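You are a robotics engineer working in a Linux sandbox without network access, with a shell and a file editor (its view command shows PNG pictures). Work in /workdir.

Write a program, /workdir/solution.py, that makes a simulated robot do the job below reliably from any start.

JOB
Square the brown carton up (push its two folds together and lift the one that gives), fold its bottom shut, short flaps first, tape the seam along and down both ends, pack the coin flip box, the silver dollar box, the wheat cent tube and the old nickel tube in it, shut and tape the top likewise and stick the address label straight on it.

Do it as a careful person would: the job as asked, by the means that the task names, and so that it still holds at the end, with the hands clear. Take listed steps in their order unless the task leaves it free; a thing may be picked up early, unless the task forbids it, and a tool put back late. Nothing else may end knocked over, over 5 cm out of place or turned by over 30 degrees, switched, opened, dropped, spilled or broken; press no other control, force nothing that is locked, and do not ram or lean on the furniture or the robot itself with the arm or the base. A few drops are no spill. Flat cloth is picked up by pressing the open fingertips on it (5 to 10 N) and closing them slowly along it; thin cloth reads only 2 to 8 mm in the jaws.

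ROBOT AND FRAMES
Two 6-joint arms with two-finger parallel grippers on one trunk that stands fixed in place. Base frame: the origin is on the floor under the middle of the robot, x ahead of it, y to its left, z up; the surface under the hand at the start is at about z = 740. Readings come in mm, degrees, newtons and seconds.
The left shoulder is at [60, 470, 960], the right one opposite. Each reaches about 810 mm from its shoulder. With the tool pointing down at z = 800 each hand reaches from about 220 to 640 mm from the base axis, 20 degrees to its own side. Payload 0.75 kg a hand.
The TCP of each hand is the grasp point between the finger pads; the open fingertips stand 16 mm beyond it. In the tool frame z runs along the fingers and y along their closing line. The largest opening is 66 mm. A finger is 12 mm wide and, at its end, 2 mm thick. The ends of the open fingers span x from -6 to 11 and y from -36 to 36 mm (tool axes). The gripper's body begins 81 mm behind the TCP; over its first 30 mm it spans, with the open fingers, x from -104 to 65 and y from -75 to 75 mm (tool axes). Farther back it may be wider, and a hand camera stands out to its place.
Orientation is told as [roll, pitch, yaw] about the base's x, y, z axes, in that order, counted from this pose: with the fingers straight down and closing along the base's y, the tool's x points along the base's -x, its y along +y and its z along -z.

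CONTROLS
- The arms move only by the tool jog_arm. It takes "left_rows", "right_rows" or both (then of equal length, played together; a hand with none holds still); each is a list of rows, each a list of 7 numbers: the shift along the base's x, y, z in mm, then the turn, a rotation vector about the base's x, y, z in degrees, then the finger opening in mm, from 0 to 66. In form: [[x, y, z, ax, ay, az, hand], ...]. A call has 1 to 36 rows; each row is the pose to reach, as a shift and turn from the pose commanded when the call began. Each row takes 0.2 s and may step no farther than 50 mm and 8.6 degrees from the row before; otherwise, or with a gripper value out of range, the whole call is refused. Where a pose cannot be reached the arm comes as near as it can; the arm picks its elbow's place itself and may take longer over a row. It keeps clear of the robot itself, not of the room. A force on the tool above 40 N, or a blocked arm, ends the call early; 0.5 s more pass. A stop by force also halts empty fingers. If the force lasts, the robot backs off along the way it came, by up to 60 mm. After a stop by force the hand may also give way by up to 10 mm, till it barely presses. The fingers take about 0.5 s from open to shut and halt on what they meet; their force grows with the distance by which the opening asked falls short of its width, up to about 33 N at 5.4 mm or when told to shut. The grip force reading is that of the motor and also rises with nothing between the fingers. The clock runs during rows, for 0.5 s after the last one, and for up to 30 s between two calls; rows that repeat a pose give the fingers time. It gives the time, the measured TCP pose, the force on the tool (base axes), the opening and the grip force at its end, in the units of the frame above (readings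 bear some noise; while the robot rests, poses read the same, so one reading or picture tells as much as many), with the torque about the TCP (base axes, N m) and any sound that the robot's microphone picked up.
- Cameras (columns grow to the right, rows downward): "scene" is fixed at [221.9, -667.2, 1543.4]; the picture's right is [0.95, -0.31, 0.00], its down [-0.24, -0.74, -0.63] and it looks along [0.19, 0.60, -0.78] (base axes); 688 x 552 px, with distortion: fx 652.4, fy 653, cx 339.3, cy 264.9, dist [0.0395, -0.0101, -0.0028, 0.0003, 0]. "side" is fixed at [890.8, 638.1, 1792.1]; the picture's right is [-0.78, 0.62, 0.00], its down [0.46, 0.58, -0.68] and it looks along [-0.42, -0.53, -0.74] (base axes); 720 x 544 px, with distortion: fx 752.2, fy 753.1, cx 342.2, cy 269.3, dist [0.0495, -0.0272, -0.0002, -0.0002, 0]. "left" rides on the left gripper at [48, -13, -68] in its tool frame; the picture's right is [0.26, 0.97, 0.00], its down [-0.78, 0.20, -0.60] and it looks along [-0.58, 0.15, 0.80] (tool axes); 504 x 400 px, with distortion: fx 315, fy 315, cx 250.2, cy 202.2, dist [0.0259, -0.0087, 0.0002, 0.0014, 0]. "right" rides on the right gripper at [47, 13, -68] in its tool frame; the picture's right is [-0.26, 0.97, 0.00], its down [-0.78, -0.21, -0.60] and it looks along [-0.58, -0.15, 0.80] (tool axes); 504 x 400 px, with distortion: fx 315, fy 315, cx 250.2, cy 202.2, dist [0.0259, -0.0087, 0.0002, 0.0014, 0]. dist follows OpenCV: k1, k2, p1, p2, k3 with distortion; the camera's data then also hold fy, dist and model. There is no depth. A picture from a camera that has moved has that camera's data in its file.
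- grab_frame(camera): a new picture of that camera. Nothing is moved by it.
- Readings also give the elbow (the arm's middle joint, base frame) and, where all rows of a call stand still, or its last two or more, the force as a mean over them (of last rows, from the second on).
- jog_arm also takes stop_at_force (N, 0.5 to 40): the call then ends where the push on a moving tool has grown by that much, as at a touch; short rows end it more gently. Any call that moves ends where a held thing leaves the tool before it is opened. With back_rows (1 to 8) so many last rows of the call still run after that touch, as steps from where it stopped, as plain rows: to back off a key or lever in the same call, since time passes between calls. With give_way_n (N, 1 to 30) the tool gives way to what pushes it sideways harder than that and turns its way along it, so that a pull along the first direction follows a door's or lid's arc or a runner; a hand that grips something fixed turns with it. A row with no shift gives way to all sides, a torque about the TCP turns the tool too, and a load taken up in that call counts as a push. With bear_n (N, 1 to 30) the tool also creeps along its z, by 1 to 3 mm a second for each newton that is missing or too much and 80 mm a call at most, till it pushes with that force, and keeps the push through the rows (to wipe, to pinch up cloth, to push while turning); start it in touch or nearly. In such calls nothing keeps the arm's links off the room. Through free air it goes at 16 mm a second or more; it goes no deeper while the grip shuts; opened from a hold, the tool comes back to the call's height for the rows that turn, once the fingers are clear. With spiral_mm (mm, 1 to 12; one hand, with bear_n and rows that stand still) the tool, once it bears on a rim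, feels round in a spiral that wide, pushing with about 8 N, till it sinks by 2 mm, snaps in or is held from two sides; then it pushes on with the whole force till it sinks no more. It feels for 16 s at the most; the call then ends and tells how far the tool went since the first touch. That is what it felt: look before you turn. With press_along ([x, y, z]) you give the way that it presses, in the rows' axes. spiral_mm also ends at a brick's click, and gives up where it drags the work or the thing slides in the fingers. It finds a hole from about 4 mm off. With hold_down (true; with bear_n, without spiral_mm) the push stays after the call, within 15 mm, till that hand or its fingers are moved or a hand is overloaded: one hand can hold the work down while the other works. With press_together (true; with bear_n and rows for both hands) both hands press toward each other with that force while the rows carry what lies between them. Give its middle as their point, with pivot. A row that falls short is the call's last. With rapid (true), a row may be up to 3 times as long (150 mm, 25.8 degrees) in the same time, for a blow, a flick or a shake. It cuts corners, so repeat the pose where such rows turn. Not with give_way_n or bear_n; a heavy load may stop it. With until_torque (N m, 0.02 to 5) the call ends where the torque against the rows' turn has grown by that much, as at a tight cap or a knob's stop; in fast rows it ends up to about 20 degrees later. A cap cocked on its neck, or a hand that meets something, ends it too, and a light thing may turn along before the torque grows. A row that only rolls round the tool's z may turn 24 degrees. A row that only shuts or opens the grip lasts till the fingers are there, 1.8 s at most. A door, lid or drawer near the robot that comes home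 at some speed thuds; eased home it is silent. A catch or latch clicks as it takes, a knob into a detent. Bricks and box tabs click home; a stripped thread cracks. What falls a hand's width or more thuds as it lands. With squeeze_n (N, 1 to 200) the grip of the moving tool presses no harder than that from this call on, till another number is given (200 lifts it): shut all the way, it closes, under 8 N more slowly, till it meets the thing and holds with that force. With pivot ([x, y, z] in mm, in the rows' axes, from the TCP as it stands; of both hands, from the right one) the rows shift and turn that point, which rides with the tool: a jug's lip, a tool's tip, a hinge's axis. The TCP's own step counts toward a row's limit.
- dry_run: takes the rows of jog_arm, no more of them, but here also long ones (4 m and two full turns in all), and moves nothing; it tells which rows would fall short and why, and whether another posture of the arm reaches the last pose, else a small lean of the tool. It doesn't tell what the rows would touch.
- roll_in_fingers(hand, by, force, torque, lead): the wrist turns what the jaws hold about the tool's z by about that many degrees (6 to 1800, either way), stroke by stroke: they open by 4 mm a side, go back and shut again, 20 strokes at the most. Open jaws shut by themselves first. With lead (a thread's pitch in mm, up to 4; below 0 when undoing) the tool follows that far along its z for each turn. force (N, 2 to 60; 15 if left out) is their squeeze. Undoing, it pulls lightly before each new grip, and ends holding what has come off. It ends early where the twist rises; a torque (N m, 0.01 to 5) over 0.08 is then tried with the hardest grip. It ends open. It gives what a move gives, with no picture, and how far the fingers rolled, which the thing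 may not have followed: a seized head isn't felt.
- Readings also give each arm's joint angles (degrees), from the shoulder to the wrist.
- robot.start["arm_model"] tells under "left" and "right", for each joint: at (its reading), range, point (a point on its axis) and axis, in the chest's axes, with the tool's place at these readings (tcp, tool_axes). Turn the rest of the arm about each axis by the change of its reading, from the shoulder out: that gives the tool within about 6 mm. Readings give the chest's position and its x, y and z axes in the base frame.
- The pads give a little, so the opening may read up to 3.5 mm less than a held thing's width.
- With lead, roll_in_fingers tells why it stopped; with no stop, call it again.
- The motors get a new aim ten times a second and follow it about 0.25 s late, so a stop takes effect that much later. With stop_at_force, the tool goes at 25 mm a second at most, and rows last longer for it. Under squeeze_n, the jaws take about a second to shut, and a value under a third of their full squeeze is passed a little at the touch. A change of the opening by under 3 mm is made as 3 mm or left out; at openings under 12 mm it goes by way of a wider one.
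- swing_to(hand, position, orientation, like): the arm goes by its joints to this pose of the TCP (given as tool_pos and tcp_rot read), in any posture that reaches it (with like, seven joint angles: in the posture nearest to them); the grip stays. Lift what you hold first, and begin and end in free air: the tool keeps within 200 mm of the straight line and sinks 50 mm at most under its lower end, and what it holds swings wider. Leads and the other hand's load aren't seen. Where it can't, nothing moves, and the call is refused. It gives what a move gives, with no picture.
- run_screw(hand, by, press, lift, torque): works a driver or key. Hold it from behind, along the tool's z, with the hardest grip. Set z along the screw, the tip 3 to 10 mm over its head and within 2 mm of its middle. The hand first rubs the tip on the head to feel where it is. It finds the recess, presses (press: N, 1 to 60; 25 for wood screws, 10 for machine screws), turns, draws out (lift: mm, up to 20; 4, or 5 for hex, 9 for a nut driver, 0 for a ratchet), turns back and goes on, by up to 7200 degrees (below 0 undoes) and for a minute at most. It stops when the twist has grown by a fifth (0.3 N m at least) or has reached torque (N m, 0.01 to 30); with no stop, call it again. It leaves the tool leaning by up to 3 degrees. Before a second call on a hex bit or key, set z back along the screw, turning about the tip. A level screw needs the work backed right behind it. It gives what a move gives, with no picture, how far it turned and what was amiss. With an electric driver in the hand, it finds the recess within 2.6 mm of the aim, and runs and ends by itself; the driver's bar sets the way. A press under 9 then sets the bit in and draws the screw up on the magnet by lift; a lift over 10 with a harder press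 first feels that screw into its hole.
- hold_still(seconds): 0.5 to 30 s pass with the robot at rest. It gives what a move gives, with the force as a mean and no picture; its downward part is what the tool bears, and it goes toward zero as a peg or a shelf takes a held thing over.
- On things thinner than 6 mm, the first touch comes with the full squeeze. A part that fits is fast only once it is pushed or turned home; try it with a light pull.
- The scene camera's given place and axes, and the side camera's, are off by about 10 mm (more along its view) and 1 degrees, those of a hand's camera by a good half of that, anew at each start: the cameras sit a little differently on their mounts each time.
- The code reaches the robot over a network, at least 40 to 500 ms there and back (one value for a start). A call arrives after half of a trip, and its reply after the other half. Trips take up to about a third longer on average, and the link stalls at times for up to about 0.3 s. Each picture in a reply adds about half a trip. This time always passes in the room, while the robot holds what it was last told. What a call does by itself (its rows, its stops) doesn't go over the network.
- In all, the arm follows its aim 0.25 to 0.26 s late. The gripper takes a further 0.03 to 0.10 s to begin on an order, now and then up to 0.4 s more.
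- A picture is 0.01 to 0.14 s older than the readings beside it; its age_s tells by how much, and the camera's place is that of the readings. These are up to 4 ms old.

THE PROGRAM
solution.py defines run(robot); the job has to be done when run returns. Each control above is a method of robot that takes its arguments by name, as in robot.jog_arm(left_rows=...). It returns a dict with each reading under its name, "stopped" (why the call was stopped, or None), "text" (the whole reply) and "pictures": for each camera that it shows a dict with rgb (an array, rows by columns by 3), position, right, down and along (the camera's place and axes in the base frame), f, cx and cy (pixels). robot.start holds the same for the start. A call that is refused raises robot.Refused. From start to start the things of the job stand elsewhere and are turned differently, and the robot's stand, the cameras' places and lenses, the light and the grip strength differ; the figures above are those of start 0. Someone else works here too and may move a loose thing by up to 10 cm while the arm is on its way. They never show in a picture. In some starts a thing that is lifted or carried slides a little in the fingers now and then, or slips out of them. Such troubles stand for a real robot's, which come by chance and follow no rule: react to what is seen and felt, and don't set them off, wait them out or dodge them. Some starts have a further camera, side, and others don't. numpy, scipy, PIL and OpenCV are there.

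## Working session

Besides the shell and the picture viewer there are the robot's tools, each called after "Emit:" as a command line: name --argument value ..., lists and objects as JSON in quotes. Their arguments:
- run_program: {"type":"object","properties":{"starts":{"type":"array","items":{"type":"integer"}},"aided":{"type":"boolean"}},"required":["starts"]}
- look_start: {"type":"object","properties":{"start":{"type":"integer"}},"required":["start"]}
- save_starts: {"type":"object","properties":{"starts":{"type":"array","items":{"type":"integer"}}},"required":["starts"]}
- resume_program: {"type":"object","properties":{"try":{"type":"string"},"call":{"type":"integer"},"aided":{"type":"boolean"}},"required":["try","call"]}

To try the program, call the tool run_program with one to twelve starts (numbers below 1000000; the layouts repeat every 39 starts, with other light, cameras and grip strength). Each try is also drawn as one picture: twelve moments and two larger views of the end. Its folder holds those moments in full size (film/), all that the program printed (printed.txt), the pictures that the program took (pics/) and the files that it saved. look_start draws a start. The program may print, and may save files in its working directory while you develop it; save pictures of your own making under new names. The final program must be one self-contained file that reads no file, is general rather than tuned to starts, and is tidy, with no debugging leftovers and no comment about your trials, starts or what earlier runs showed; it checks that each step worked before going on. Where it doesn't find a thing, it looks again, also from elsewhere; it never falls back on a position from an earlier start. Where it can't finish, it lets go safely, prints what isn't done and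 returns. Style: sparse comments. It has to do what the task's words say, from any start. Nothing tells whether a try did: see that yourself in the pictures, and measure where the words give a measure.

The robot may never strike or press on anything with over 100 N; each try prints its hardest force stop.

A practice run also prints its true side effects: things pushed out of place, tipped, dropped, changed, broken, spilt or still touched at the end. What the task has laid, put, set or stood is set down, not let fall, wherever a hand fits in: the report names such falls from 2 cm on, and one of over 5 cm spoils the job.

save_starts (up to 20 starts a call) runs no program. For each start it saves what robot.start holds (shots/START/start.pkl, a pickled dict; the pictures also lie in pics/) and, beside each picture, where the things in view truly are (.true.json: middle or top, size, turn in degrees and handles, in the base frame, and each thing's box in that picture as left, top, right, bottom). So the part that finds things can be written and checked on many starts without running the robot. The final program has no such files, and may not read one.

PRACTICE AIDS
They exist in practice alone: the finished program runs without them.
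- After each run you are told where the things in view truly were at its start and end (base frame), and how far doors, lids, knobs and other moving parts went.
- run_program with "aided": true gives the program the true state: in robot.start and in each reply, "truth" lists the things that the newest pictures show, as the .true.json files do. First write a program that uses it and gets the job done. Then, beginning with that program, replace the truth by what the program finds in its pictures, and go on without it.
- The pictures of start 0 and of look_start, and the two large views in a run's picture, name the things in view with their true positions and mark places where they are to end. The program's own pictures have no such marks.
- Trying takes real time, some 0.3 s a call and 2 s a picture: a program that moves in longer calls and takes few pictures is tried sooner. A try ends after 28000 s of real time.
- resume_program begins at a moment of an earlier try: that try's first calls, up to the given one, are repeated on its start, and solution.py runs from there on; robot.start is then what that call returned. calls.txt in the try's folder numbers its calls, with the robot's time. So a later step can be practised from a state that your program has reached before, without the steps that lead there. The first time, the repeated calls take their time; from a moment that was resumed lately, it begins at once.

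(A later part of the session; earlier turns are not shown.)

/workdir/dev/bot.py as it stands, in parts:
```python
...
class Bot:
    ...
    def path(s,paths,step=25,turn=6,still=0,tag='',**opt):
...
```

View /workdir/v/a.jpg

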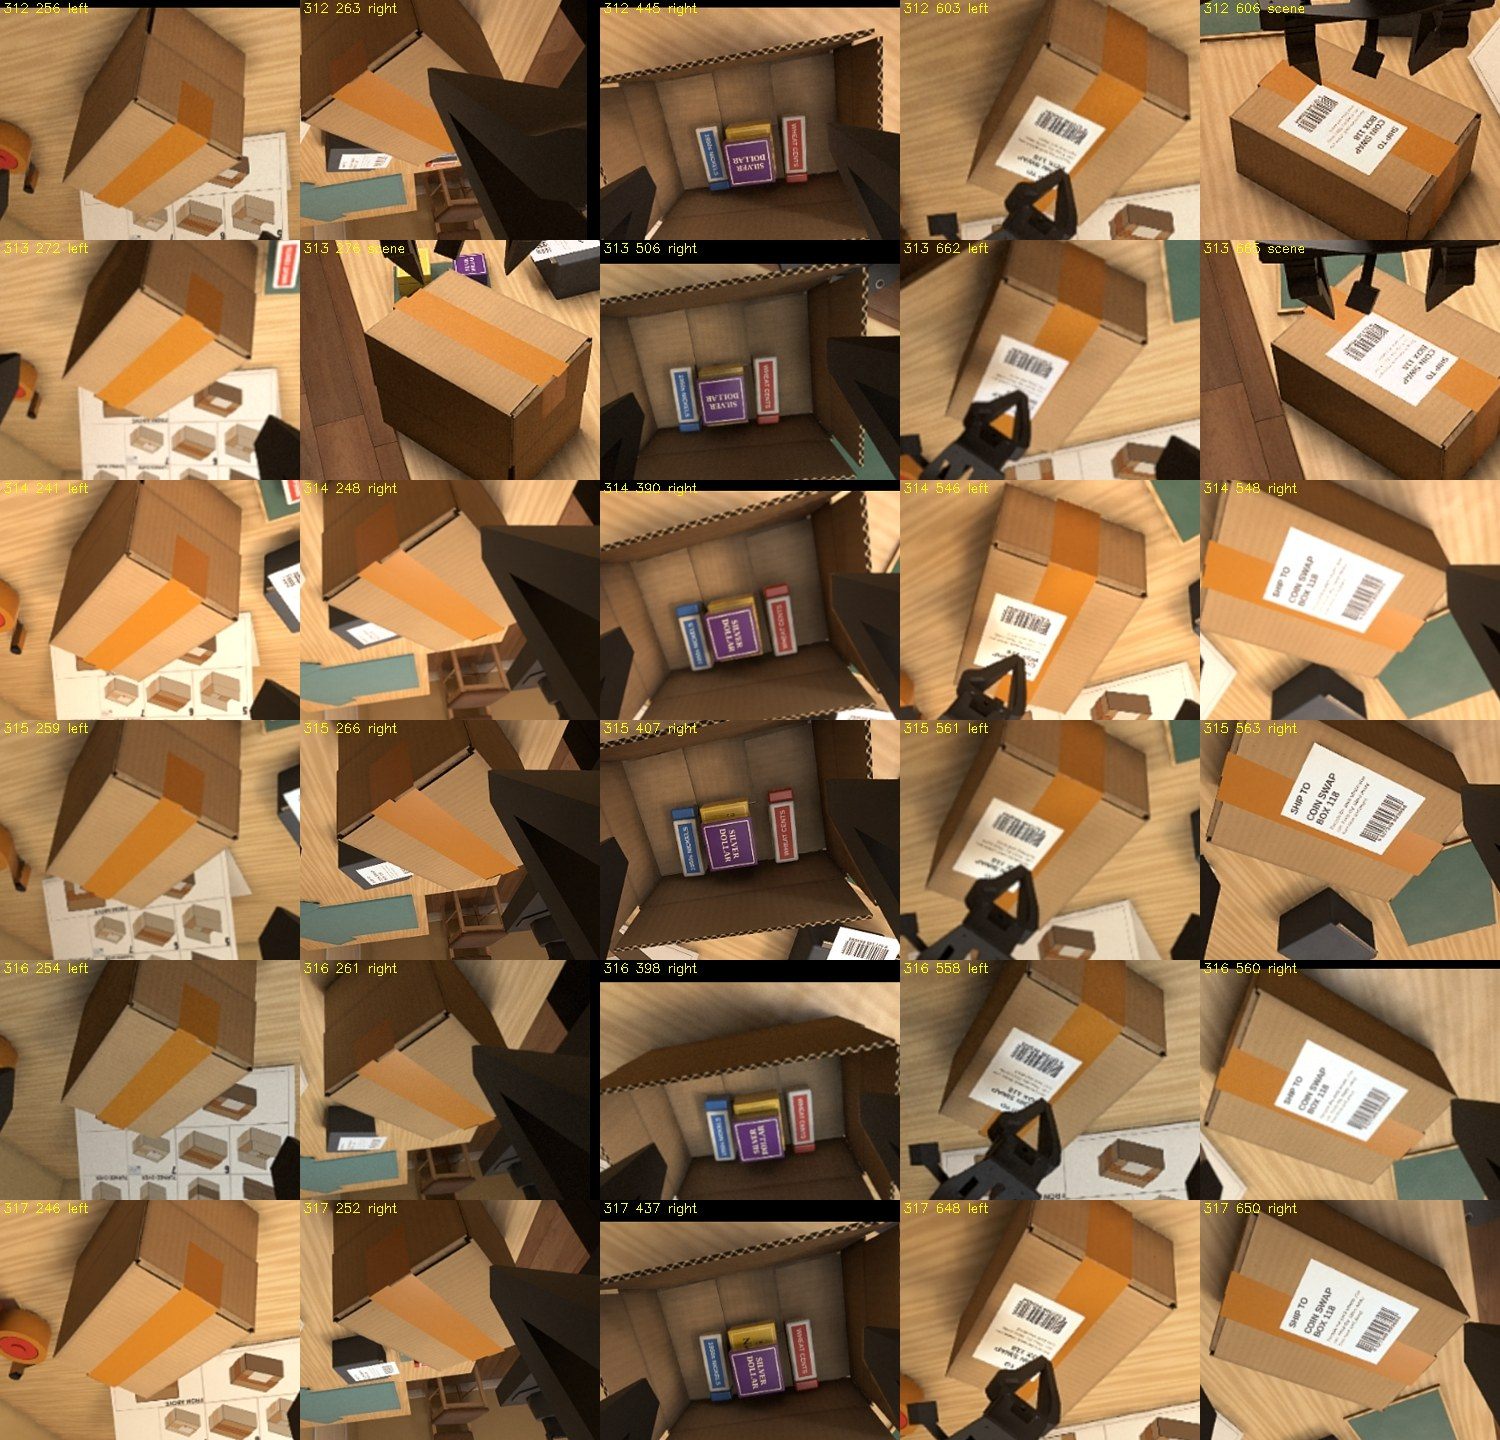

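View /workdir/v/b.jpg

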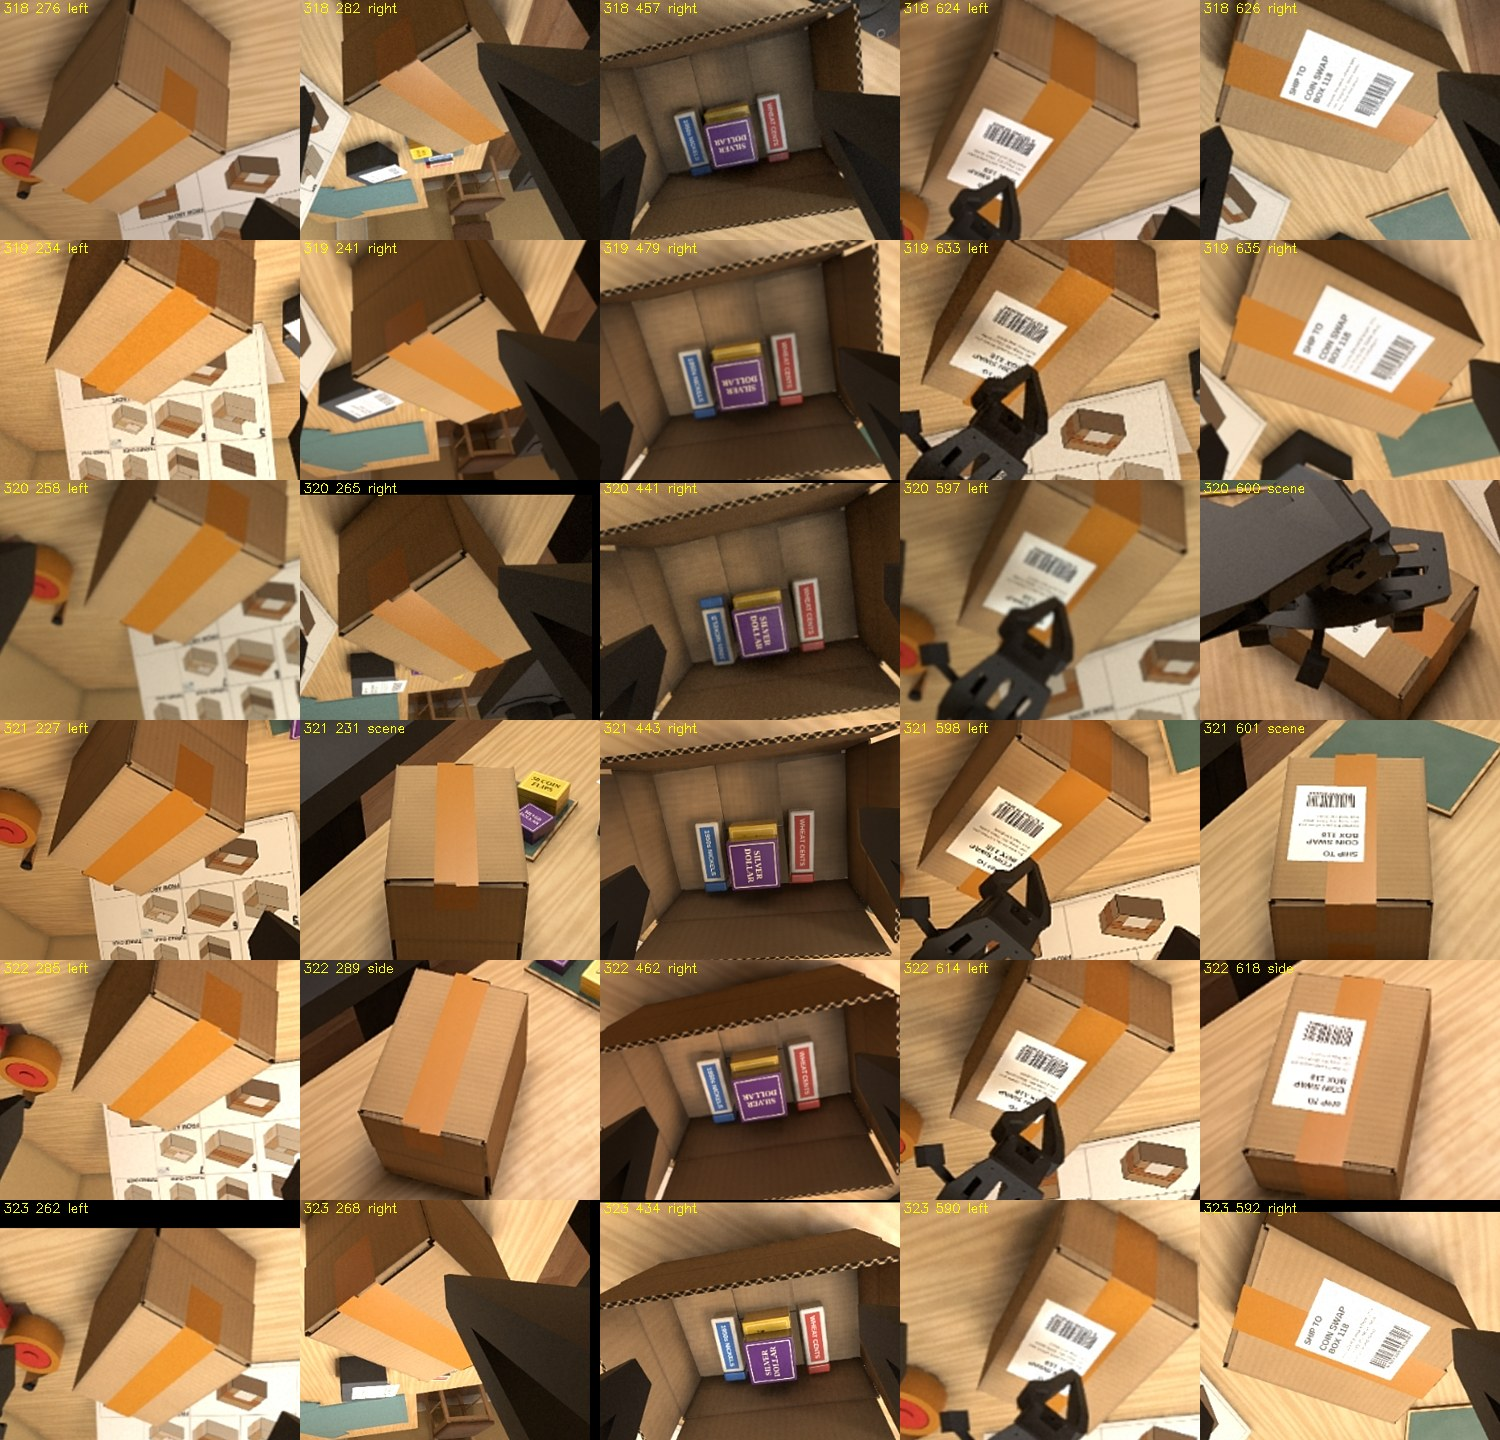

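```bash
cd /workdir && cat tools/verify.py | head -60; for d in runs/121_start* runs/122_start*; do echo -n "$d side:$(ls $d/pics | grep -c 'side.png') "; grep -ic "slip\|left the\|thud\|leaves" $d/calls.txt; done; sed -n 380,392p runs/122_start313/calls.txt | cut -c1-260
```

```text
"""verify.py RUN [starts]: per start the taped bottom (2 views), the packed inside and the finished carton (3 views)"""
import sys,glob,json,os,cv2,numpy as np
rows=[]
for d in sorted(glob.glob(f'/workdir/runs/{sys.argv[1]}_start*')):
    s=d.split('start')[1]
    if sys.argv[2:] and s not in sys.argv[2:]: continue
    P=[]
    for f in sorted(glob.glob(d+'/pics/*.json'),key=lambda f:int(os.path.basename(f).split('_')[0])):
        n,c=os.path.basename(f)[:-5].split('_'); j=json.load(open(f)); P.append((int(n),c,j,f[:-5]+'.png'))
    def crop(p,centre,mm=330):
        n,c,j,f=p; im=cv2.imread(f); v=np.array(centre)-j['position']; z=v@j['along']
        u,w=j['cx']+j['f']*(v@j['right'])/z,j['cy']+j['f']*(v@j['down'])/z; k=300/(j['f']*mm/z)
        o=cv2.warpAffine(im,np.array([[k,0,150-k*u],[0,k,120-k*w]]),(300,240),flags=cv2.INTER_CUBIC); cv2.putText(o,f'{s} {n} {c}',(3,12),0,.42,(0,255,255),1); return o
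    guns=[i for i,p in enumerate(P) if p[1]=='left' and p[0]>100 and i+1<len(P) and P[i+1][0]-p[0]>6 and P[i-1][0]<p[0]-3]
    inside=[i for i,p in enumerate(P) if p[1]=='right' and p[0]>200 and p[2]['along'][2]<-.8 and p[2]['position'][2]>1050 and P[i+1][1]!='scene' and p[2]['position'][1]>-330]
    last=[i for i in guns if i<inside[0]][-1]
    k=next(i for i in range(last+1,len(P)) if P[i][1]=='left' and P[i+1][1]=='right')
    c=np.array([425,-165,0.]); 
    def right_end(q): return max(q,key=lambda p:(lambda v:-v@[-.6,.8,0]/np.linalg.norm(v))(p[2]['position']-c-[0,0,800]))
    fin=P[-4:]
    rows.append(np.hstack([crop(P[k],c+[0,0,880],380),crop(right_end(P[k+1:k+5]),c+[0,0,880],380),crop(P[inside[-1]],c+[0,0,800]),crop(fin[0],c+[0,0,810]),crop(right_end(fin[1:]),c+[0,0,810])]))
    print(s,'strips: bottom',sum(i<inside[0] for i in guns),'top',sum(i>inside[-1] for i in guns),'looks inside',len(inside))
cv2.imwrite('/workdir/v/a.jpg',np.vstack(rows[:6]),[1,88]); len(rows)>6 and cv2.imwrite('/workdir/v/b.jpg',np.vstack(rows[6:]),[1,88])
runs/121_start300 side:52 0
runs/121_start301 side:49 0
runs/121_start302 side:54 0
runs/121_start303 side:48 0
runs/121_start304 side:56 0
runs/121_start305 side:56 0
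runs/121_start306 side:56 0
runs/121_start307 side:61 0
runs/121_start308 side:54 0
runs/121_start309 side:52 0
runs/121_start310 side:61 0
runs/121_start311 side:54 0
runs/122_start312 side:52 0
runs/122_start313 side:58 0
runs/122_start314 side:47 0
runs/122_start315 side:49 0
runs/122_start316 side:47 0
runs/122_start317 side:55 0
runs/122_start318 side:54 0
runs/122_start319 side:57 0
runs/122_start320 side:53 0
runs/122_start321 side:55 0
runs/122_start322 side:55 0
runs/122_start323 side:51 0
380 826.2 s grab_frame
381 829.4 s jog_arm
382 829.4 s grab_frame
383 829.5 s grab_frame
384 829.7 s grab_frame
385 832.9 s jog_arm
386 834.3 s jog_arm
387 835.9 s jog_arm
388 837.2 s jog_arm
389 838.4 s jog_arm
390 839.8 s jog_arm
391 841.4 s jog_arm
392 842.1 s swing_to
```

```bash
cd /workdir && grep -n "def " src/g_job.py | head -80; grep -n "def pack" -A140 src/g_job.py | sed -n 1,190p
```

```text
4:    def __init__(self, robot):
12:    def approach(self, arm, way):
17:    def lift(self, *arms, by=80):
20:    def back_off(self, *arms):
42:    def attempt(self, step, *arguments, tries=3, arms=(), then=None):
55:    def hold(self, arm, name, way, balls, weight):
60:    def set_down(self, arm, pose=None, way=None):
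75:    def let_go(self):
83:    def pinch(self, arm, ways):
101:    def slide_sheet(self):
121:    def beside_folds(self, lean, up, press=0):
126:    def buckle(self, lean, up):
145:    def open_sheet(self):
168:    def carry_by_flap(self, reach, carry):
176:    def stand_up(self):
181:    def square_up(self):
182:        def go_on():
196:    def carry_box(self, ways, *arguments):
205:    def shift_box(self):
215:    def drag_box(self):
227:    def bent(self, flap, angle):
233:    def fold_short_flap(self, name):
248:    def crease_short_flap(self, name):
257:    def out_of_place(self):
262:    def shut_short_flaps(self):
273:    def shut_long_flaps(self):
294:    def hold_seam(self):
300:    def look_again(self):
305:    def take_gun(self):
326:    def lay_gun(self):
336:    def put_gun_back(self):
354:    def run_tape(self, grip, first_strip):
356:        def roll(ways, feeling=NONE):
381:    def present_gun(self):
392:    def tape(self, first_strip):
413:    def close(self):
430:    def flip(self):
440:    def turn_over(self):
445:    def take_good(self, arm, name, style):
446:        def grasp(up=0):
469:    def hand_over(self, name):
478:    def over_carton(self, way):
481:    def lower_in(self, name, along, base):
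492:    def strayed(self, name):
507:    def pack_good(self, name, along, base):
526:    def make_ready(self):
534:    def pack(self):
543:    def take_label(self):
555:    def dab(self, alongs, across):
563:    def lay_label(self):
582:    def label(self):
598:    def steps(self):
605:def run(robot):
507:    def pack_good(self, name, along, base):
508-        left, right = self.arms
509-        if name not in self.things and not len(left.held) and not len(right.held) and not self.strayed(name):
510-            return
511-        try:
512-            if not len(right.held):
513-                if not len(left.held):
514-                    self.style = self.fetching(name)
515-                if self.style:
516-                    right.idle = True
517-                    self.hand_over(name)
518-                self.take_good(right, name, PACKING_STYLE)
519-            self.lower_in(name, along, base)
520-        except Slipped:
521-            self.places[name][:2] = (left if right.idle else right).pose[0][:2]
522-            raise
523-        if not self.seen_inside(name):
524-            raise Failed(f'the {name} is not seen in the carton')
525-
526-    def make_ready(self):
527-        self.look_again()
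528-        if self.out_of_place():
529-            for arm in self.arms:
530-                if len(arm.held):
531-                    self.set_down(arm)
532-            self.shift_box()
533-
534:    def pack(self):
535-        self.attempt(self.shift_box, then=self.look_again)
536-        for name, along, under in PACKING:
537-            self.attempt(self.pack_good, name, along, self.places[under][6] if under else 0, tries=7, then=self.make_ready)
538-        self.grip(self.right, OPEN)
539-        self.see_box(self.box)
540-
541-    # ------------------------------------------------------------ labelling
542-
543-    def take_label(self):
544-        left, self.twist = self.left, self.peeling()
545-        self.approach(left, peeling_ways(self.places['feeder'], self.twist)[0][0])
546-        self.expect('feeder', left)
547-        _, reach, pinch, peel = peeling_ways(self.places['feeder'], self.twist)
548-        self.move(left, *reach, step=12, rest=2)
549-        self.move(left, *pinch, rest=3)
550-        self.move(left, *peel, step=6, rest=3)
551-        if self.label_on_feeder():
552-            raise Failed('the label has stayed on the feeder')
553-        self.hold(left, 'label', reach[-1], np.array([(0, -30, 55, 40)]), NONE)
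554-
555-    def dab(self, alongs, across):
556-        self.approach(self.right, shifted(dab_ways(self.box, alongs[0], across)[0], 50 * Z))
557-        for along in alongs:
558-            ways = dab_ways(self.box, along, across)
559-            self.move(self.right, *ways, step=15, rest=2)
560-            self.move(self.right, ways[0], rest=0)
561-        self.lift(self.right)
562-
563-    def lay_label(self):
564-        """The left hand lays the label down, and lets go of it once the right one holds its far end."""
565-        if not len(self.left.held):
566-            return
567-        self.drag_box()
568-        left, right, box = self.left, self.right, self.box
569-        ways = labelling_ways(box, self.labelling(box, self.twist)[0], self.twist)
570-        self.park(right)
571-        self.travel(left, ways[0], rest=3)
572-        self.check_box(right, taped=True)
573-        self.move(left, *ways[1:5], step=5, rest=2)
574-        left.held = NOTHING
575-        dab = dab_ways(box, -38, LABEL_ACROSS)
576-        self.approach(right, shifted(dab[0], 80 * Z))
577-        self.move(right, *dab, step=12, rest=2)
578-        self.move(left, ways[5], rest=2)
579-        self.move(left, *ways[6:], step=6)
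580-        self.move(right, dab[0])
581-
582-    def label(self):
583-        self.park(self.right)
584-        self.attempt(self.take_label, tries=4, arms=[self.left])
585-        self.attempt(self.lay_label, then=lambda: self.see_box(self.box, [self.right], taped=True))
586-        place = vec(0, LABEL_ACROSS, 0)
587-        for alongs in ((-15, 8, 28, 48), (-48, -24, 0, 24, 48)):
588-            self.park(self.left)
589-            self.attempt(self.dab, place[0] + vec(*alongs), place[1])
590-            self.move_both({arm: [arm.way._replace(width=OPEN)] for arm in self.arms})
591-            seen = self.see_label()
592-            if seen is not None and norm(seen[:2] - place[:2]) < 12:
593-                break
594-            place = place if seen is None else seen
595-        if seen is None or abs(seen[2]) > 8:
596-            raise Failed('the label does not lie flat and straight on the carton')
597-
598-    def steps(self):
599-        return [('finding the things', self.survey), ('squaring the carton up', self.square_up),
600-                ('shutting and taping the bottom', self.close), ('turning the carton over', self.turn_over),
601-                ('packing the goods', self.pack), ('shutting and taping the top', self.close),
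602-                ('sticking the label on', self.label), ('clearing the hands', self.park)]
603-
604-
605-def run(robot):
606-    job = Job(robot)
607-    steps = job.steps()
608-    for i, (_, step) in enumerate(steps):
609-        try:
610-            step()
611-        except Exception as trouble:
612-            job.let_go()
613-            print(f'Stopped, as {trouble}. Not done:', ', '.join(words for words, _ in steps[i:]))
614-            break
615-    for doubt in job.doubts:
616-        print(f'Not confirmed: {doubt}')
```

```bash
cd /workdir && cat > /tmp/seq.py <<'E'
import sys,glob,json,os,cv2,numpy as np
d,lo,hi,out=sys.argv[1],int(sys.argv[2]),int(sys.argv[3]),sys.argv[4]
T=[]
for f in sorted(glob.glob(f'/workdir/runs/{d}/pics/*.png'),key=lambda f:int(os.path.basename(f).split('_')[0])):
    n,c=os.path.basename(f)[:-4].split('_')
    if lo<=int(n)<=hi and c in sys.argv[5].split(','):
        im=cv2.resize(cv2.imread(f),(252,200),interpolation=cv2.INTER_AREA); cv2.putText(im,f'{n} {c}',(3,14),0,.5,(0,255,255),1); T.append(im)
while len(T)%6: T.append(np.zeros_like(T[0]))
print(len(T)); cv2.imwrite(out,np.vstack([np.hstack(T[i:i+6]) for i in range(0,len(T),6)]),[1,85])
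E
python3 /tmp/seq.py 122_start313 335 510 v/a.jpg left,right; python3 /tmp/seq.py 122_start319 300 482 v/b.jpg left,right; sed -n 440,506p src/g_job.py
```

```text
30
30
    def turn_over(self):
        self.attempt(self.flip, tries=5, then=self.see_roll)

    # ------------------------------------------------------------ packing

    def take_good(self, arm, name, style):
        def grasp(up=0):
            pose = self.places[name]
            turn = wrap(pose[2] - azimuth, 90 if abs(pose[4] - pose[5]) < 3 else 180)
            return shifted(good_grasp(pose, azimuth + turn, *style), up * Z)

        azimuth = self.grasp(arm, name, self.places[name], style)[0]
        self.approach(arm, hovering(grasp()))
        self.expect(name, arm)
        self.move(arm, grasp(60), grasp(34), step=15, rest=2)
        self.expect(name, arm)
        pose, way = self.places[name], grasp()
        self.move(arm, grasp(34), grasp(34), way, step=8, rest=2)
        self.settle(arm)
        if abs(self.grip(arm, 0) - pose[5] + 1) > 3.5:
            self.move(arm, way, grasp(60), hovering(way), rest=2)
            self.fallen.add(name)
            self.expect(name, arm)
            raise Failed(f'the {name} is not between the fingers')
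        middle = level(pose, pose[3] + pose[6] / 2)
        self.hold(arm, name, way, np.array([np.r_[(middle + s * heading(pose[2]) - way.p) @ way.R, pose[5] * 0.6]
                                            for s in (pose[4] - pose[5]) * vec(-.5, 0, .5)]), Z)
        self.move(arm, shifted(way, 90 * Z, width=0, push=Z))

    def hand_over(self, name):
        """The left hand sets a good down where the right one reaches it."""
        left = self.left
        if not len(left.held):
            self.take_good(left, name, self.style)
        pose = self.handover_place(name, self.style)[0]
        self.set_down(left, pose, good_grasp(pose, self.grasp(left, name, pose, self.style)[0], *self.style))
        left.idle = True

    def over_carton(self, way):
        return shifted(way, (TABLE + 225 - way.p[2]) * Z)

    def lower_in(self, name, along, base):
        right, size = self.right, self.places[name][4:]
        way = packing_way(self.box, size, along, base)
        self.travel(right, self.over_carton(way), rest=1)
        self.check_box()
        self.move(right, self.over_carton(way), shifted(way, 30 * Z))
        self.move(right, way, step=10, rest=2)
        right.held = NOTHING
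        self.grip(right, min(OPEN, size[1] + 9))
        self.move(right, self.over_carton(way)._replace(width=None, push=NONE), rest=2)

    def strayed(self, name):
        """Whether a good that has left the hand lies outside the carton."""
        if self.seen_inside(name):
            return False
        self.fallen.add(name)
        try:
            self.locate(name)
        except Failed:
            self.doubts.append(f'the {name} is not to be seen in the carton')
            return False
        if not self.behind_carton(*[level(self.places[name], TABLE + up) for up in (20, 200)]):
            return True
        del self.things[name]
        return False
```

View /workdir/v/a.jpg

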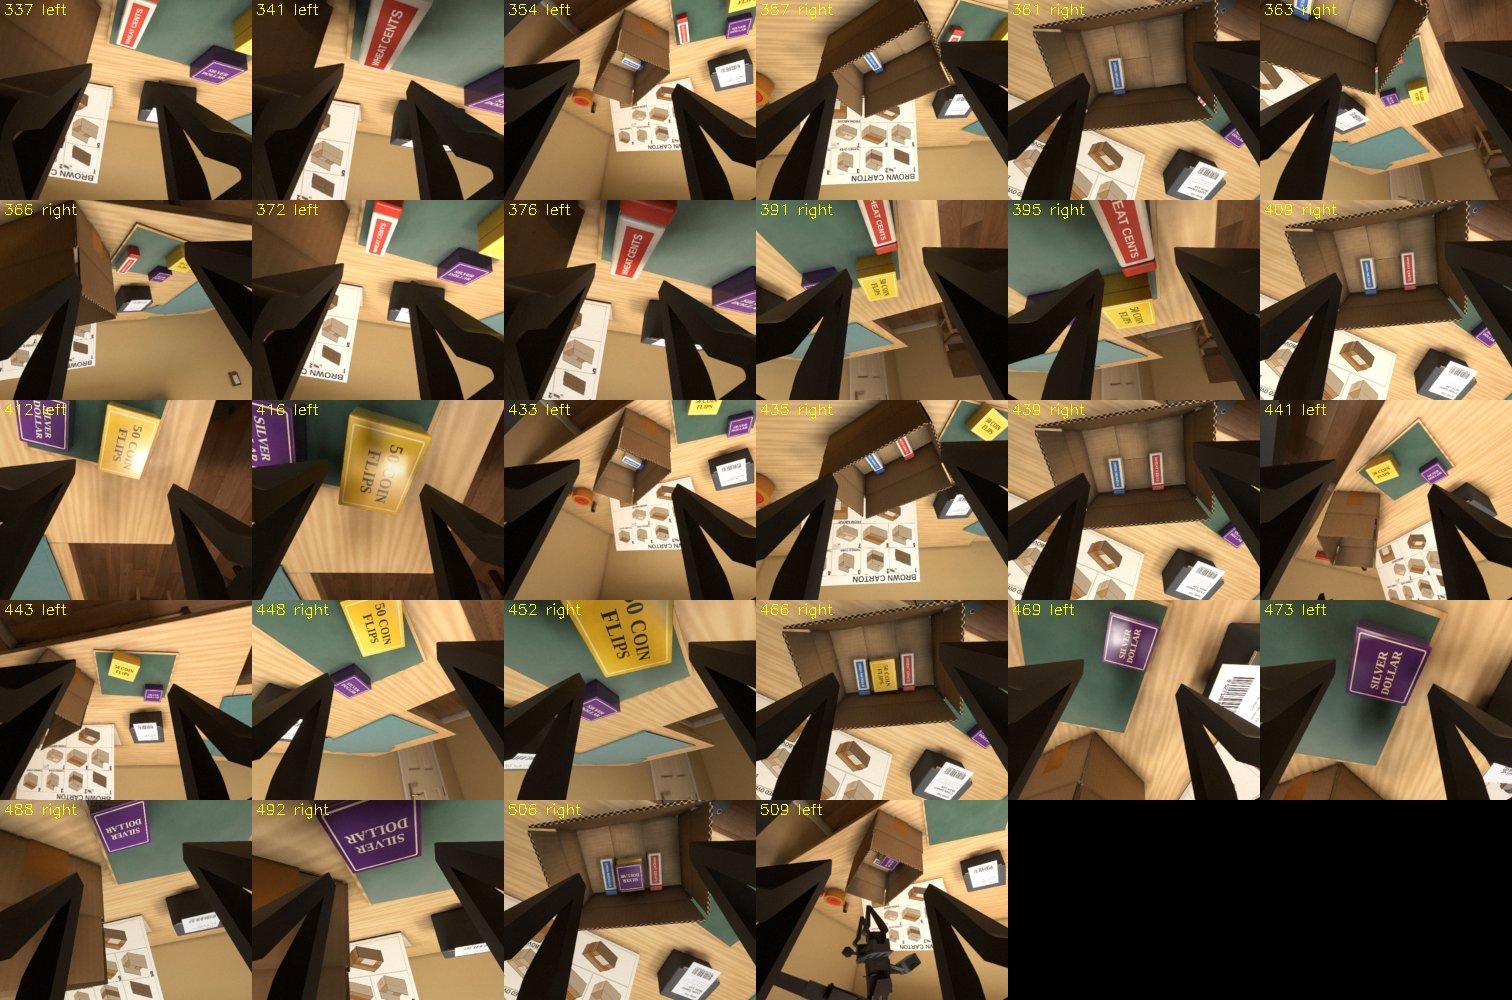

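View /workdir/v/b.jpg

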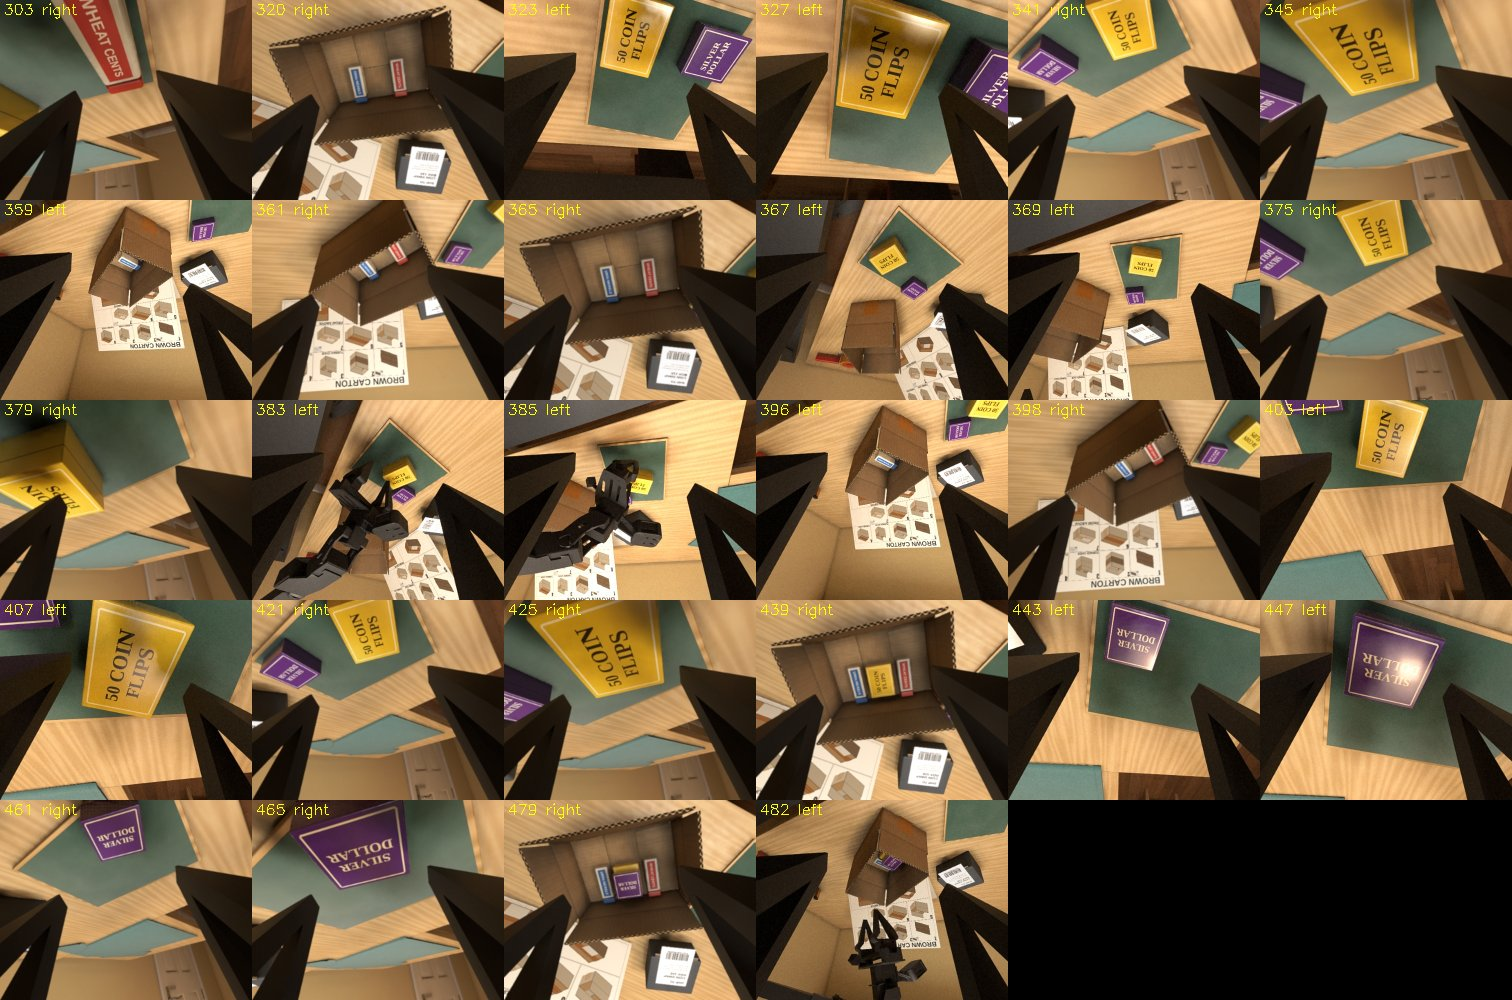

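Emit:
run_program --starts '[324,325,326,327,328,329,330,331,332,333,334,335]'

```text
start 324: the program ran to its end; ended at 1418 s after 683 calls; force stops 0; side effects: none; picture: runs/123_start324/film.png
truly, at the start (base frame, mm): brown carton middle [535.0, -149.0, 742.0], turned -98.0 degrees; coin flip box middle [394.0, 177.0, 768.0], turned 101.0 degrees; brown carton inside top [494.0, -143.0, 818.0], turned -98.0 degrees; silver dollar box middle [484.0, 195.0, 761.0], turned 101.0 degrees; wheat cent tube middle [464.0, 45.0, 762.0], turned 101.0 degrees; old nickel tube middle [453.0, 103.0, 762.0], turned 101.0 degrees; address label middle [659.0, 116.0, 815.0], turned -120.0 degrees; goods board middle [449.0, 125.0, 744.0], turned 101.0 degrees; brown carton back bottom flap middle [428.0, -285.0, 751.0], turned to 0.0 degrees (shut 90.0, open 0.0); brown carton front bottom flap middle [450.0, -137.0, 742.0], turned to 0.0 degrees (shut 90.0, open 0.0); brown carton left bottom flap middle [459.0, -102.0, 748.0], turned to 0.0 degrees (shut 90.0, open 0.0); brown carton back wall middle [514.0, -297.0, 751.0], turned to 178.0 degrees (shut 90.0, open 0.0); brown carton left wall middle [540.0, -114.0, 748.0], turned to 2.0 degrees (shut 90.0, open 0.0); brown carton back top flap middle [599.0, -310.0, 751.0], turned to 0.0 degrees (shut 90.0, open 0.0); brown carton front top flap middle [621.0, -161.0, 742.0], turned to 0.0 degrees (shut 90.0, open 0.0); brown carton left top flap middle [622.0, -126.0, 748.0], turned to 0.0 degrees (shut 90.0, open 0.0)
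truly, at the end (base frame, mm): brown carton middle [386.0, -219.0, 790.0], turned 122.0 degrees; address label middle [431.0, -190.0, 840.0], turned -147.0 degrees; brown carton left top flap middle [490.0, -240.0, 834.0], turned to 90.0 degrees (shut 90.0, open 0.0); red tape gun middle [560.0, -593.0, 769.0], turned 6.0 degrees; brown carton front top flap middle [418.0, -199.0, 838.0], turned to 90.3 degrees (shut 90.0, open 0.0); brown carton left wall middle [511.0, -272.0, 790.0], turned to 89.3 degrees (shut 90.0, open 0.0); brown carton back top flap middle [483.0, -156.0, 838.0], turned to 90.1 degrees (shut 90.0, open 0.0)
truly, parts that move: brown carton back bottom flap turns from 90 (shut) to 0 (open) degrees: 0 at the start, -2.6 to 90.4 on the way, 90 at the end; brown carton front bottom flap turns from 90 (shut) to 0 (open) degrees: 0 at the start, 0 to 90.4 on the way, 90 at the end; brown carton left bottom flap turns from 90 (shut) to 0 (open) degrees: 0 at the start, -0.8 to 154.6 on the way, 89.7 at the end; brown carton back wall turns from 90 (shut) to 0 (open) degrees: 178 at the start, 45 to 178 on the way, 90.7 at the end; brown carton left wall turns from 90 (shut) to 0 (open) degrees: 2 at the start, 2 to 135 on the way, 89.3 at the end; brown carton back top flap turns from 90 (shut) to 0 (open) degrees: 0 at the start, -2.4 to 90.3 on the way, 90.1 at the end; brown carton front top flap turns from 90 (shut) to 0 (open) degrees: 0 at the start, -0.6 to 90.4 on the way, 90.3 at the end; brown carton left top flap turns from 90 (shut) to 0 (open) degrees: 0 at the start, -3 to 139.9 on the way, 90 at the end

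start 325: the program ran to its end; ended at 2819 s after 1148 calls; force stops 0; side effects: none; picture: runs/123_start325/film.png
truly, at the start (base frame, mm): brown carton middle [429.0, -141.0, 742.0], turned -108.0 degrees; coin flip box middle [391.0, 61.0, 768.0], turned -99.0 degrees; brown carton inside top [389.0, -128.0, 818.0], turned -108.0 degrees; silver dollar box middle [300.0, 75.0, 761.0], turned -99.0 degrees; wheat cent tube middle [370.0, 210.0, 762.0], turned -99.0 degrees; old nickel tube middle [361.0, 150.0, 762.0], turned -99.0 degrees; address label middle [517.0, 120.0, 815.0], turned -97.0 degrees; goods board middle [357.0, 129.0, 744.0], turned -99.0 degrees; brown carton front bottom flap middle [347.0, -114.0, 742.0], turned to 0.0 degrees (shut 90.0, open 0.0); brown carton left bottom flap middle [362.0, -82.0, 748.0], turned to 0.0 degrees (shut 90.0, open 0.0); brown carton back bottom flap middle [300.0, -256.0, 751.0], turned to 0.0 degrees (shut 90.0, open 0.0); brown carton left wall middle [440.0, -108.0, 748.0], turned to 2.0 degrees (shut 90.0, open 0.0); brown carton back wall middle [381.0, -283.0, 751.0], turned to 178.0 degrees (shut 90.0, open 0.0); brown carton right bottom flap middle [292.0, -291.0, 744.0], turned to -0.0 degrees (shut 90.0, open 0.0); label feeder middle [543.0, 117.0, 777.0], turned -97.0 degrees; brown carton right wall middle [370.0, -317.0, 744.0], turned to 2.0 degrees (shut 90.0, open 0.0)
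truly, at the end (base frame, mm): brown carton middle [336.0, -156.0, 790.0], turned 126.0 degrees; coin flip box middle [425.0, -98.0, 763.0], turned -142.0 degrees; brown carton inside top [398.0, -111.0, 748.0], turned 126.0 degrees; silver dollar box middle [436.0, -108.0, 796.0], turned -139.0 degrees; wheat cent tube middle [400.0, -65.0, 761.0], turned -51.0 degrees; old nickel tube middle [479.0, -166.0, 761.0], turned -51.0 degrees; address label middle [517.0, 120.0, 815.0], turned -97.0 degrees; red tape gun middle [461.0, -532.0, 769.0], turned 6.0 degrees; brown carton left top flap middle [464.0, -199.0, 872.0], turned to -0.9 degrees (shut 90.0, open 0.0); brown carton front top flap middle [339.0, -155.0, 876.0], turned to 5.0 degrees (shut 90.0, open 0.0); brown carton left wall middle [463.0, -199.0, 790.0], turned to 88.0 degrees (shut 90.0, open 0.0)
truly, parts that move: brown carton front bottom flap turns from 90 (shut) to 0 (open) degrees: 0 at the start, 0 to 90.3 on the way, 90 at the end; brown carton left bottom flap turns from 90 (shut) to 0 (open) degrees: 0 at the start, -1.3 to 143.7 on the way, 89.7 at the end; brown carton back bottom flap turns from 90 (shut) to 0 (open) degrees: 0 at the start, -1.7 to 90.3 on the way, 90 at the end; brown carton left wall turns from 90 (shut) to 0 (open) degrees: 2 at the start, 2 to 135 on the way, 88 at the end; brown carton back wall turns from 90 (shut) to 0 (open) degrees: 178 at the start, 45 to 178 on the way, 92 at the end; brown carton right bottom flap turns from 90 (shut) to 0 (open) degrees: -0 at the start, -1.4 to 142.4 on the way, 89.7 at the end; brown carton right wall turns from 90 (shut) to 0 (open) degrees: 2 at the start, 2 to 135 on the way, 88 at the end; brown carton left top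 flap turns from 90 (shut) to 0 (open) degrees: 0 at the start, -4 to 1.5 on the way, -0.9 at the end
Stopped, as the short flaps do not stay down. Not done: shutting and taping the top, sticking the label on, clearing the hands

start 326: the program ran to its end; ended at 1205 s after 567 calls; force stops 0; side effects: none; picture: runs/123_start326/film.png
truly, at the start (base frame, mm): brown carton middle [419.0, -78.0, 742.0], turned -97.0 degrees; coin flip box middle [429.0, 286.0, 768.0], turned 1.0 degrees; brown carton inside top [377.0, -73.0, 818.0], turned -97.0 degrees; silver dollar box middle [431.0, 194.0, 761.0], turned 1.0 degrees; wheat cent tube middle [286.0, 240.0, 762.0], turned 1.0 degrees; old nickel tube middle [346.0, 241.0, 762.0], turned 1.0 degrees; address label middle [559.0, 157.0, 815.0], turned -107.0 degrees; brown carton left bottom flap middle [341.0, -34.0, 748.0], turned to 0.0 degrees (shut 90.0, open 0.0); brown carton front bottom flap middle [333.0, -68.0, 742.0], turned to 0.0 degrees (shut 90.0, open 0.0); brown carton left wall middle [423.0, -44.0, 748.0], turned to 2.0 degrees (shut 90.0, open 0.0); goods board middle [368.0, 241.0, 744.0], turned 1.0 degrees; brown carton back bottom flap middle [315.0, -217.0, 751.0], turned to 0.0 degrees (shut 90.0, open 0.0); brown carton left top flap middle [505.0, -54.0, 748.0], turned to 0.0 degrees (shut 90.0, open 0.0); brown carton back wall middle [401.0, -227.0, 751.0], turned to 178.0 degrees (shut 90.0, open 0.0); brown carton front top flap middle [505.0, -89.0, 742.0], turned to 0.0 degrees (shut 90.0, open 0.0); brown carton right bottom flap middle [315.0, -252.0, 744.0], turned to -0.0 degrees (shut 90.0, open 0.0)
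truly, at the end (base frame, mm): brown carton middle [372.0, -207.0, 790.0], turned 127.0 degrees; address label middle [418.0, -175.0, 840.0], turned -144.0 degrees; red tape gun middle [418.0, -494.0, 769.0], turned 13.0 degrees; brown carton left top flap middle [477.0, -220.0, 834.0], turned to 90.0 degrees (shut 90.0, open 0.0); brown carton front top flap middle [403.0, -184.0, 838.0], turned to 90.3 degrees (shut 90.0, open 0.0); goods board middle [368.0, 241.0, 744.0], turned 1.0 degrees; brown carton left wall middle [500.0, -250.0, 790.0], turned to 89.4 degrees (shut 90.0, open 0.0)
truly, parts that move: brown carton left bottom flap turns from 90 (shut) to 0 (open) degrees: 0 at the start, -4 to 155.2 on the way, 89.7 at the end; brown carton front bottom flap turns from 90 (shut) to 0 (open) degrees: 0 at the start, -0.5 to 90.3 on the way, 90 at the end; brown carton left wall turns from 90 (shut) to 0 (open) degrees: 2 at the start, 2 to 135 on the way, 89.4 at the end; brown carton back bottom flap turns from 90 (shut) to 0 (open) degrees: 0 at the start, -1.7 to 90.3 on the way, 90 at the end; brown carton left top flap turns from 90 (shut) to 0 (open) degrees: 0 at the start, -4 to 139.7 on the way, 90 at the end; brown carton back wall turns from 90 (shut) to 0 (open) degrees: 178 at the start, 45 to 178 on the way, 90.6 at the end; brown carton front top flap turns from 90 (shut) to 0 (open) degrees: 0 at the start, 0 to 90.6 on the way, 90.3 at the end; brown carton right bottom flap turns from 90 (shut) to 0 (open) degrees: -0 at the start, -1.4 to 153.4 on the way, 89.8 at the end

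start 327: the program ran to its end; ended at 1283 s after 577 calls; force stops 0; side effects: none; picture: runs/123_start327/film.png
truly, at the start (base frame, mm): brown carton middle [389.0, -46.0, 742.0], turned -81.0 degrees; coin flip box middle [361.0, 391.0, 768.0], turned 66.0 degrees; brown carton inside top [347.0, -52.0, 818.0], turned -81.0 degrees; silver dollar box middle [445.0, 353.0, 761.0], turned 66.0 degrees; wheat cent tube middle [341.0, 242.0, 762.0], turned 66.0 degrees; old nickel tube middle [366.0, 296.0, 762.0], turned 66.0 degrees; address label middle [588.0, 249.0, 815.0], turned -109.0 degrees; brown carton left bottom flap middle [302.0, -24.0, 748.0], turned to 0.0 degrees (shut 90.0, open 0.0); brown carton front bottom flap middle [304.0, -59.0, 742.0], turned to 0.0 degrees (shut 90.0, open 0.0); brown carton left wall middle [384.0, -11.0, 748.0], turned to 2.0 degrees (shut 90.0, open 0.0); goods board middle [376.0, 316.0, 744.0], turned 66.0 degrees; label feeder middle [612.0, 240.0, 777.0], turned -109.0 degrees; brown carton left top flap middle [465.0, 1.0, 748.0], turned to 0.0 degrees (shut 90.0, open 0.0); brown carton back bottom flap middle [326.0, -207.0, 751.0], turned to 0.0 degrees (shut 90.0, open 0.0); brown carton front top flap middle [474.0, -33.0, 742.0], turned to 0.0 degrees (shut 90.0, open 0.0); brown carton back wall middle [412.0, -194.0, 751.0], turned to 178.0 degrees (shut 90.0, open 0.0)
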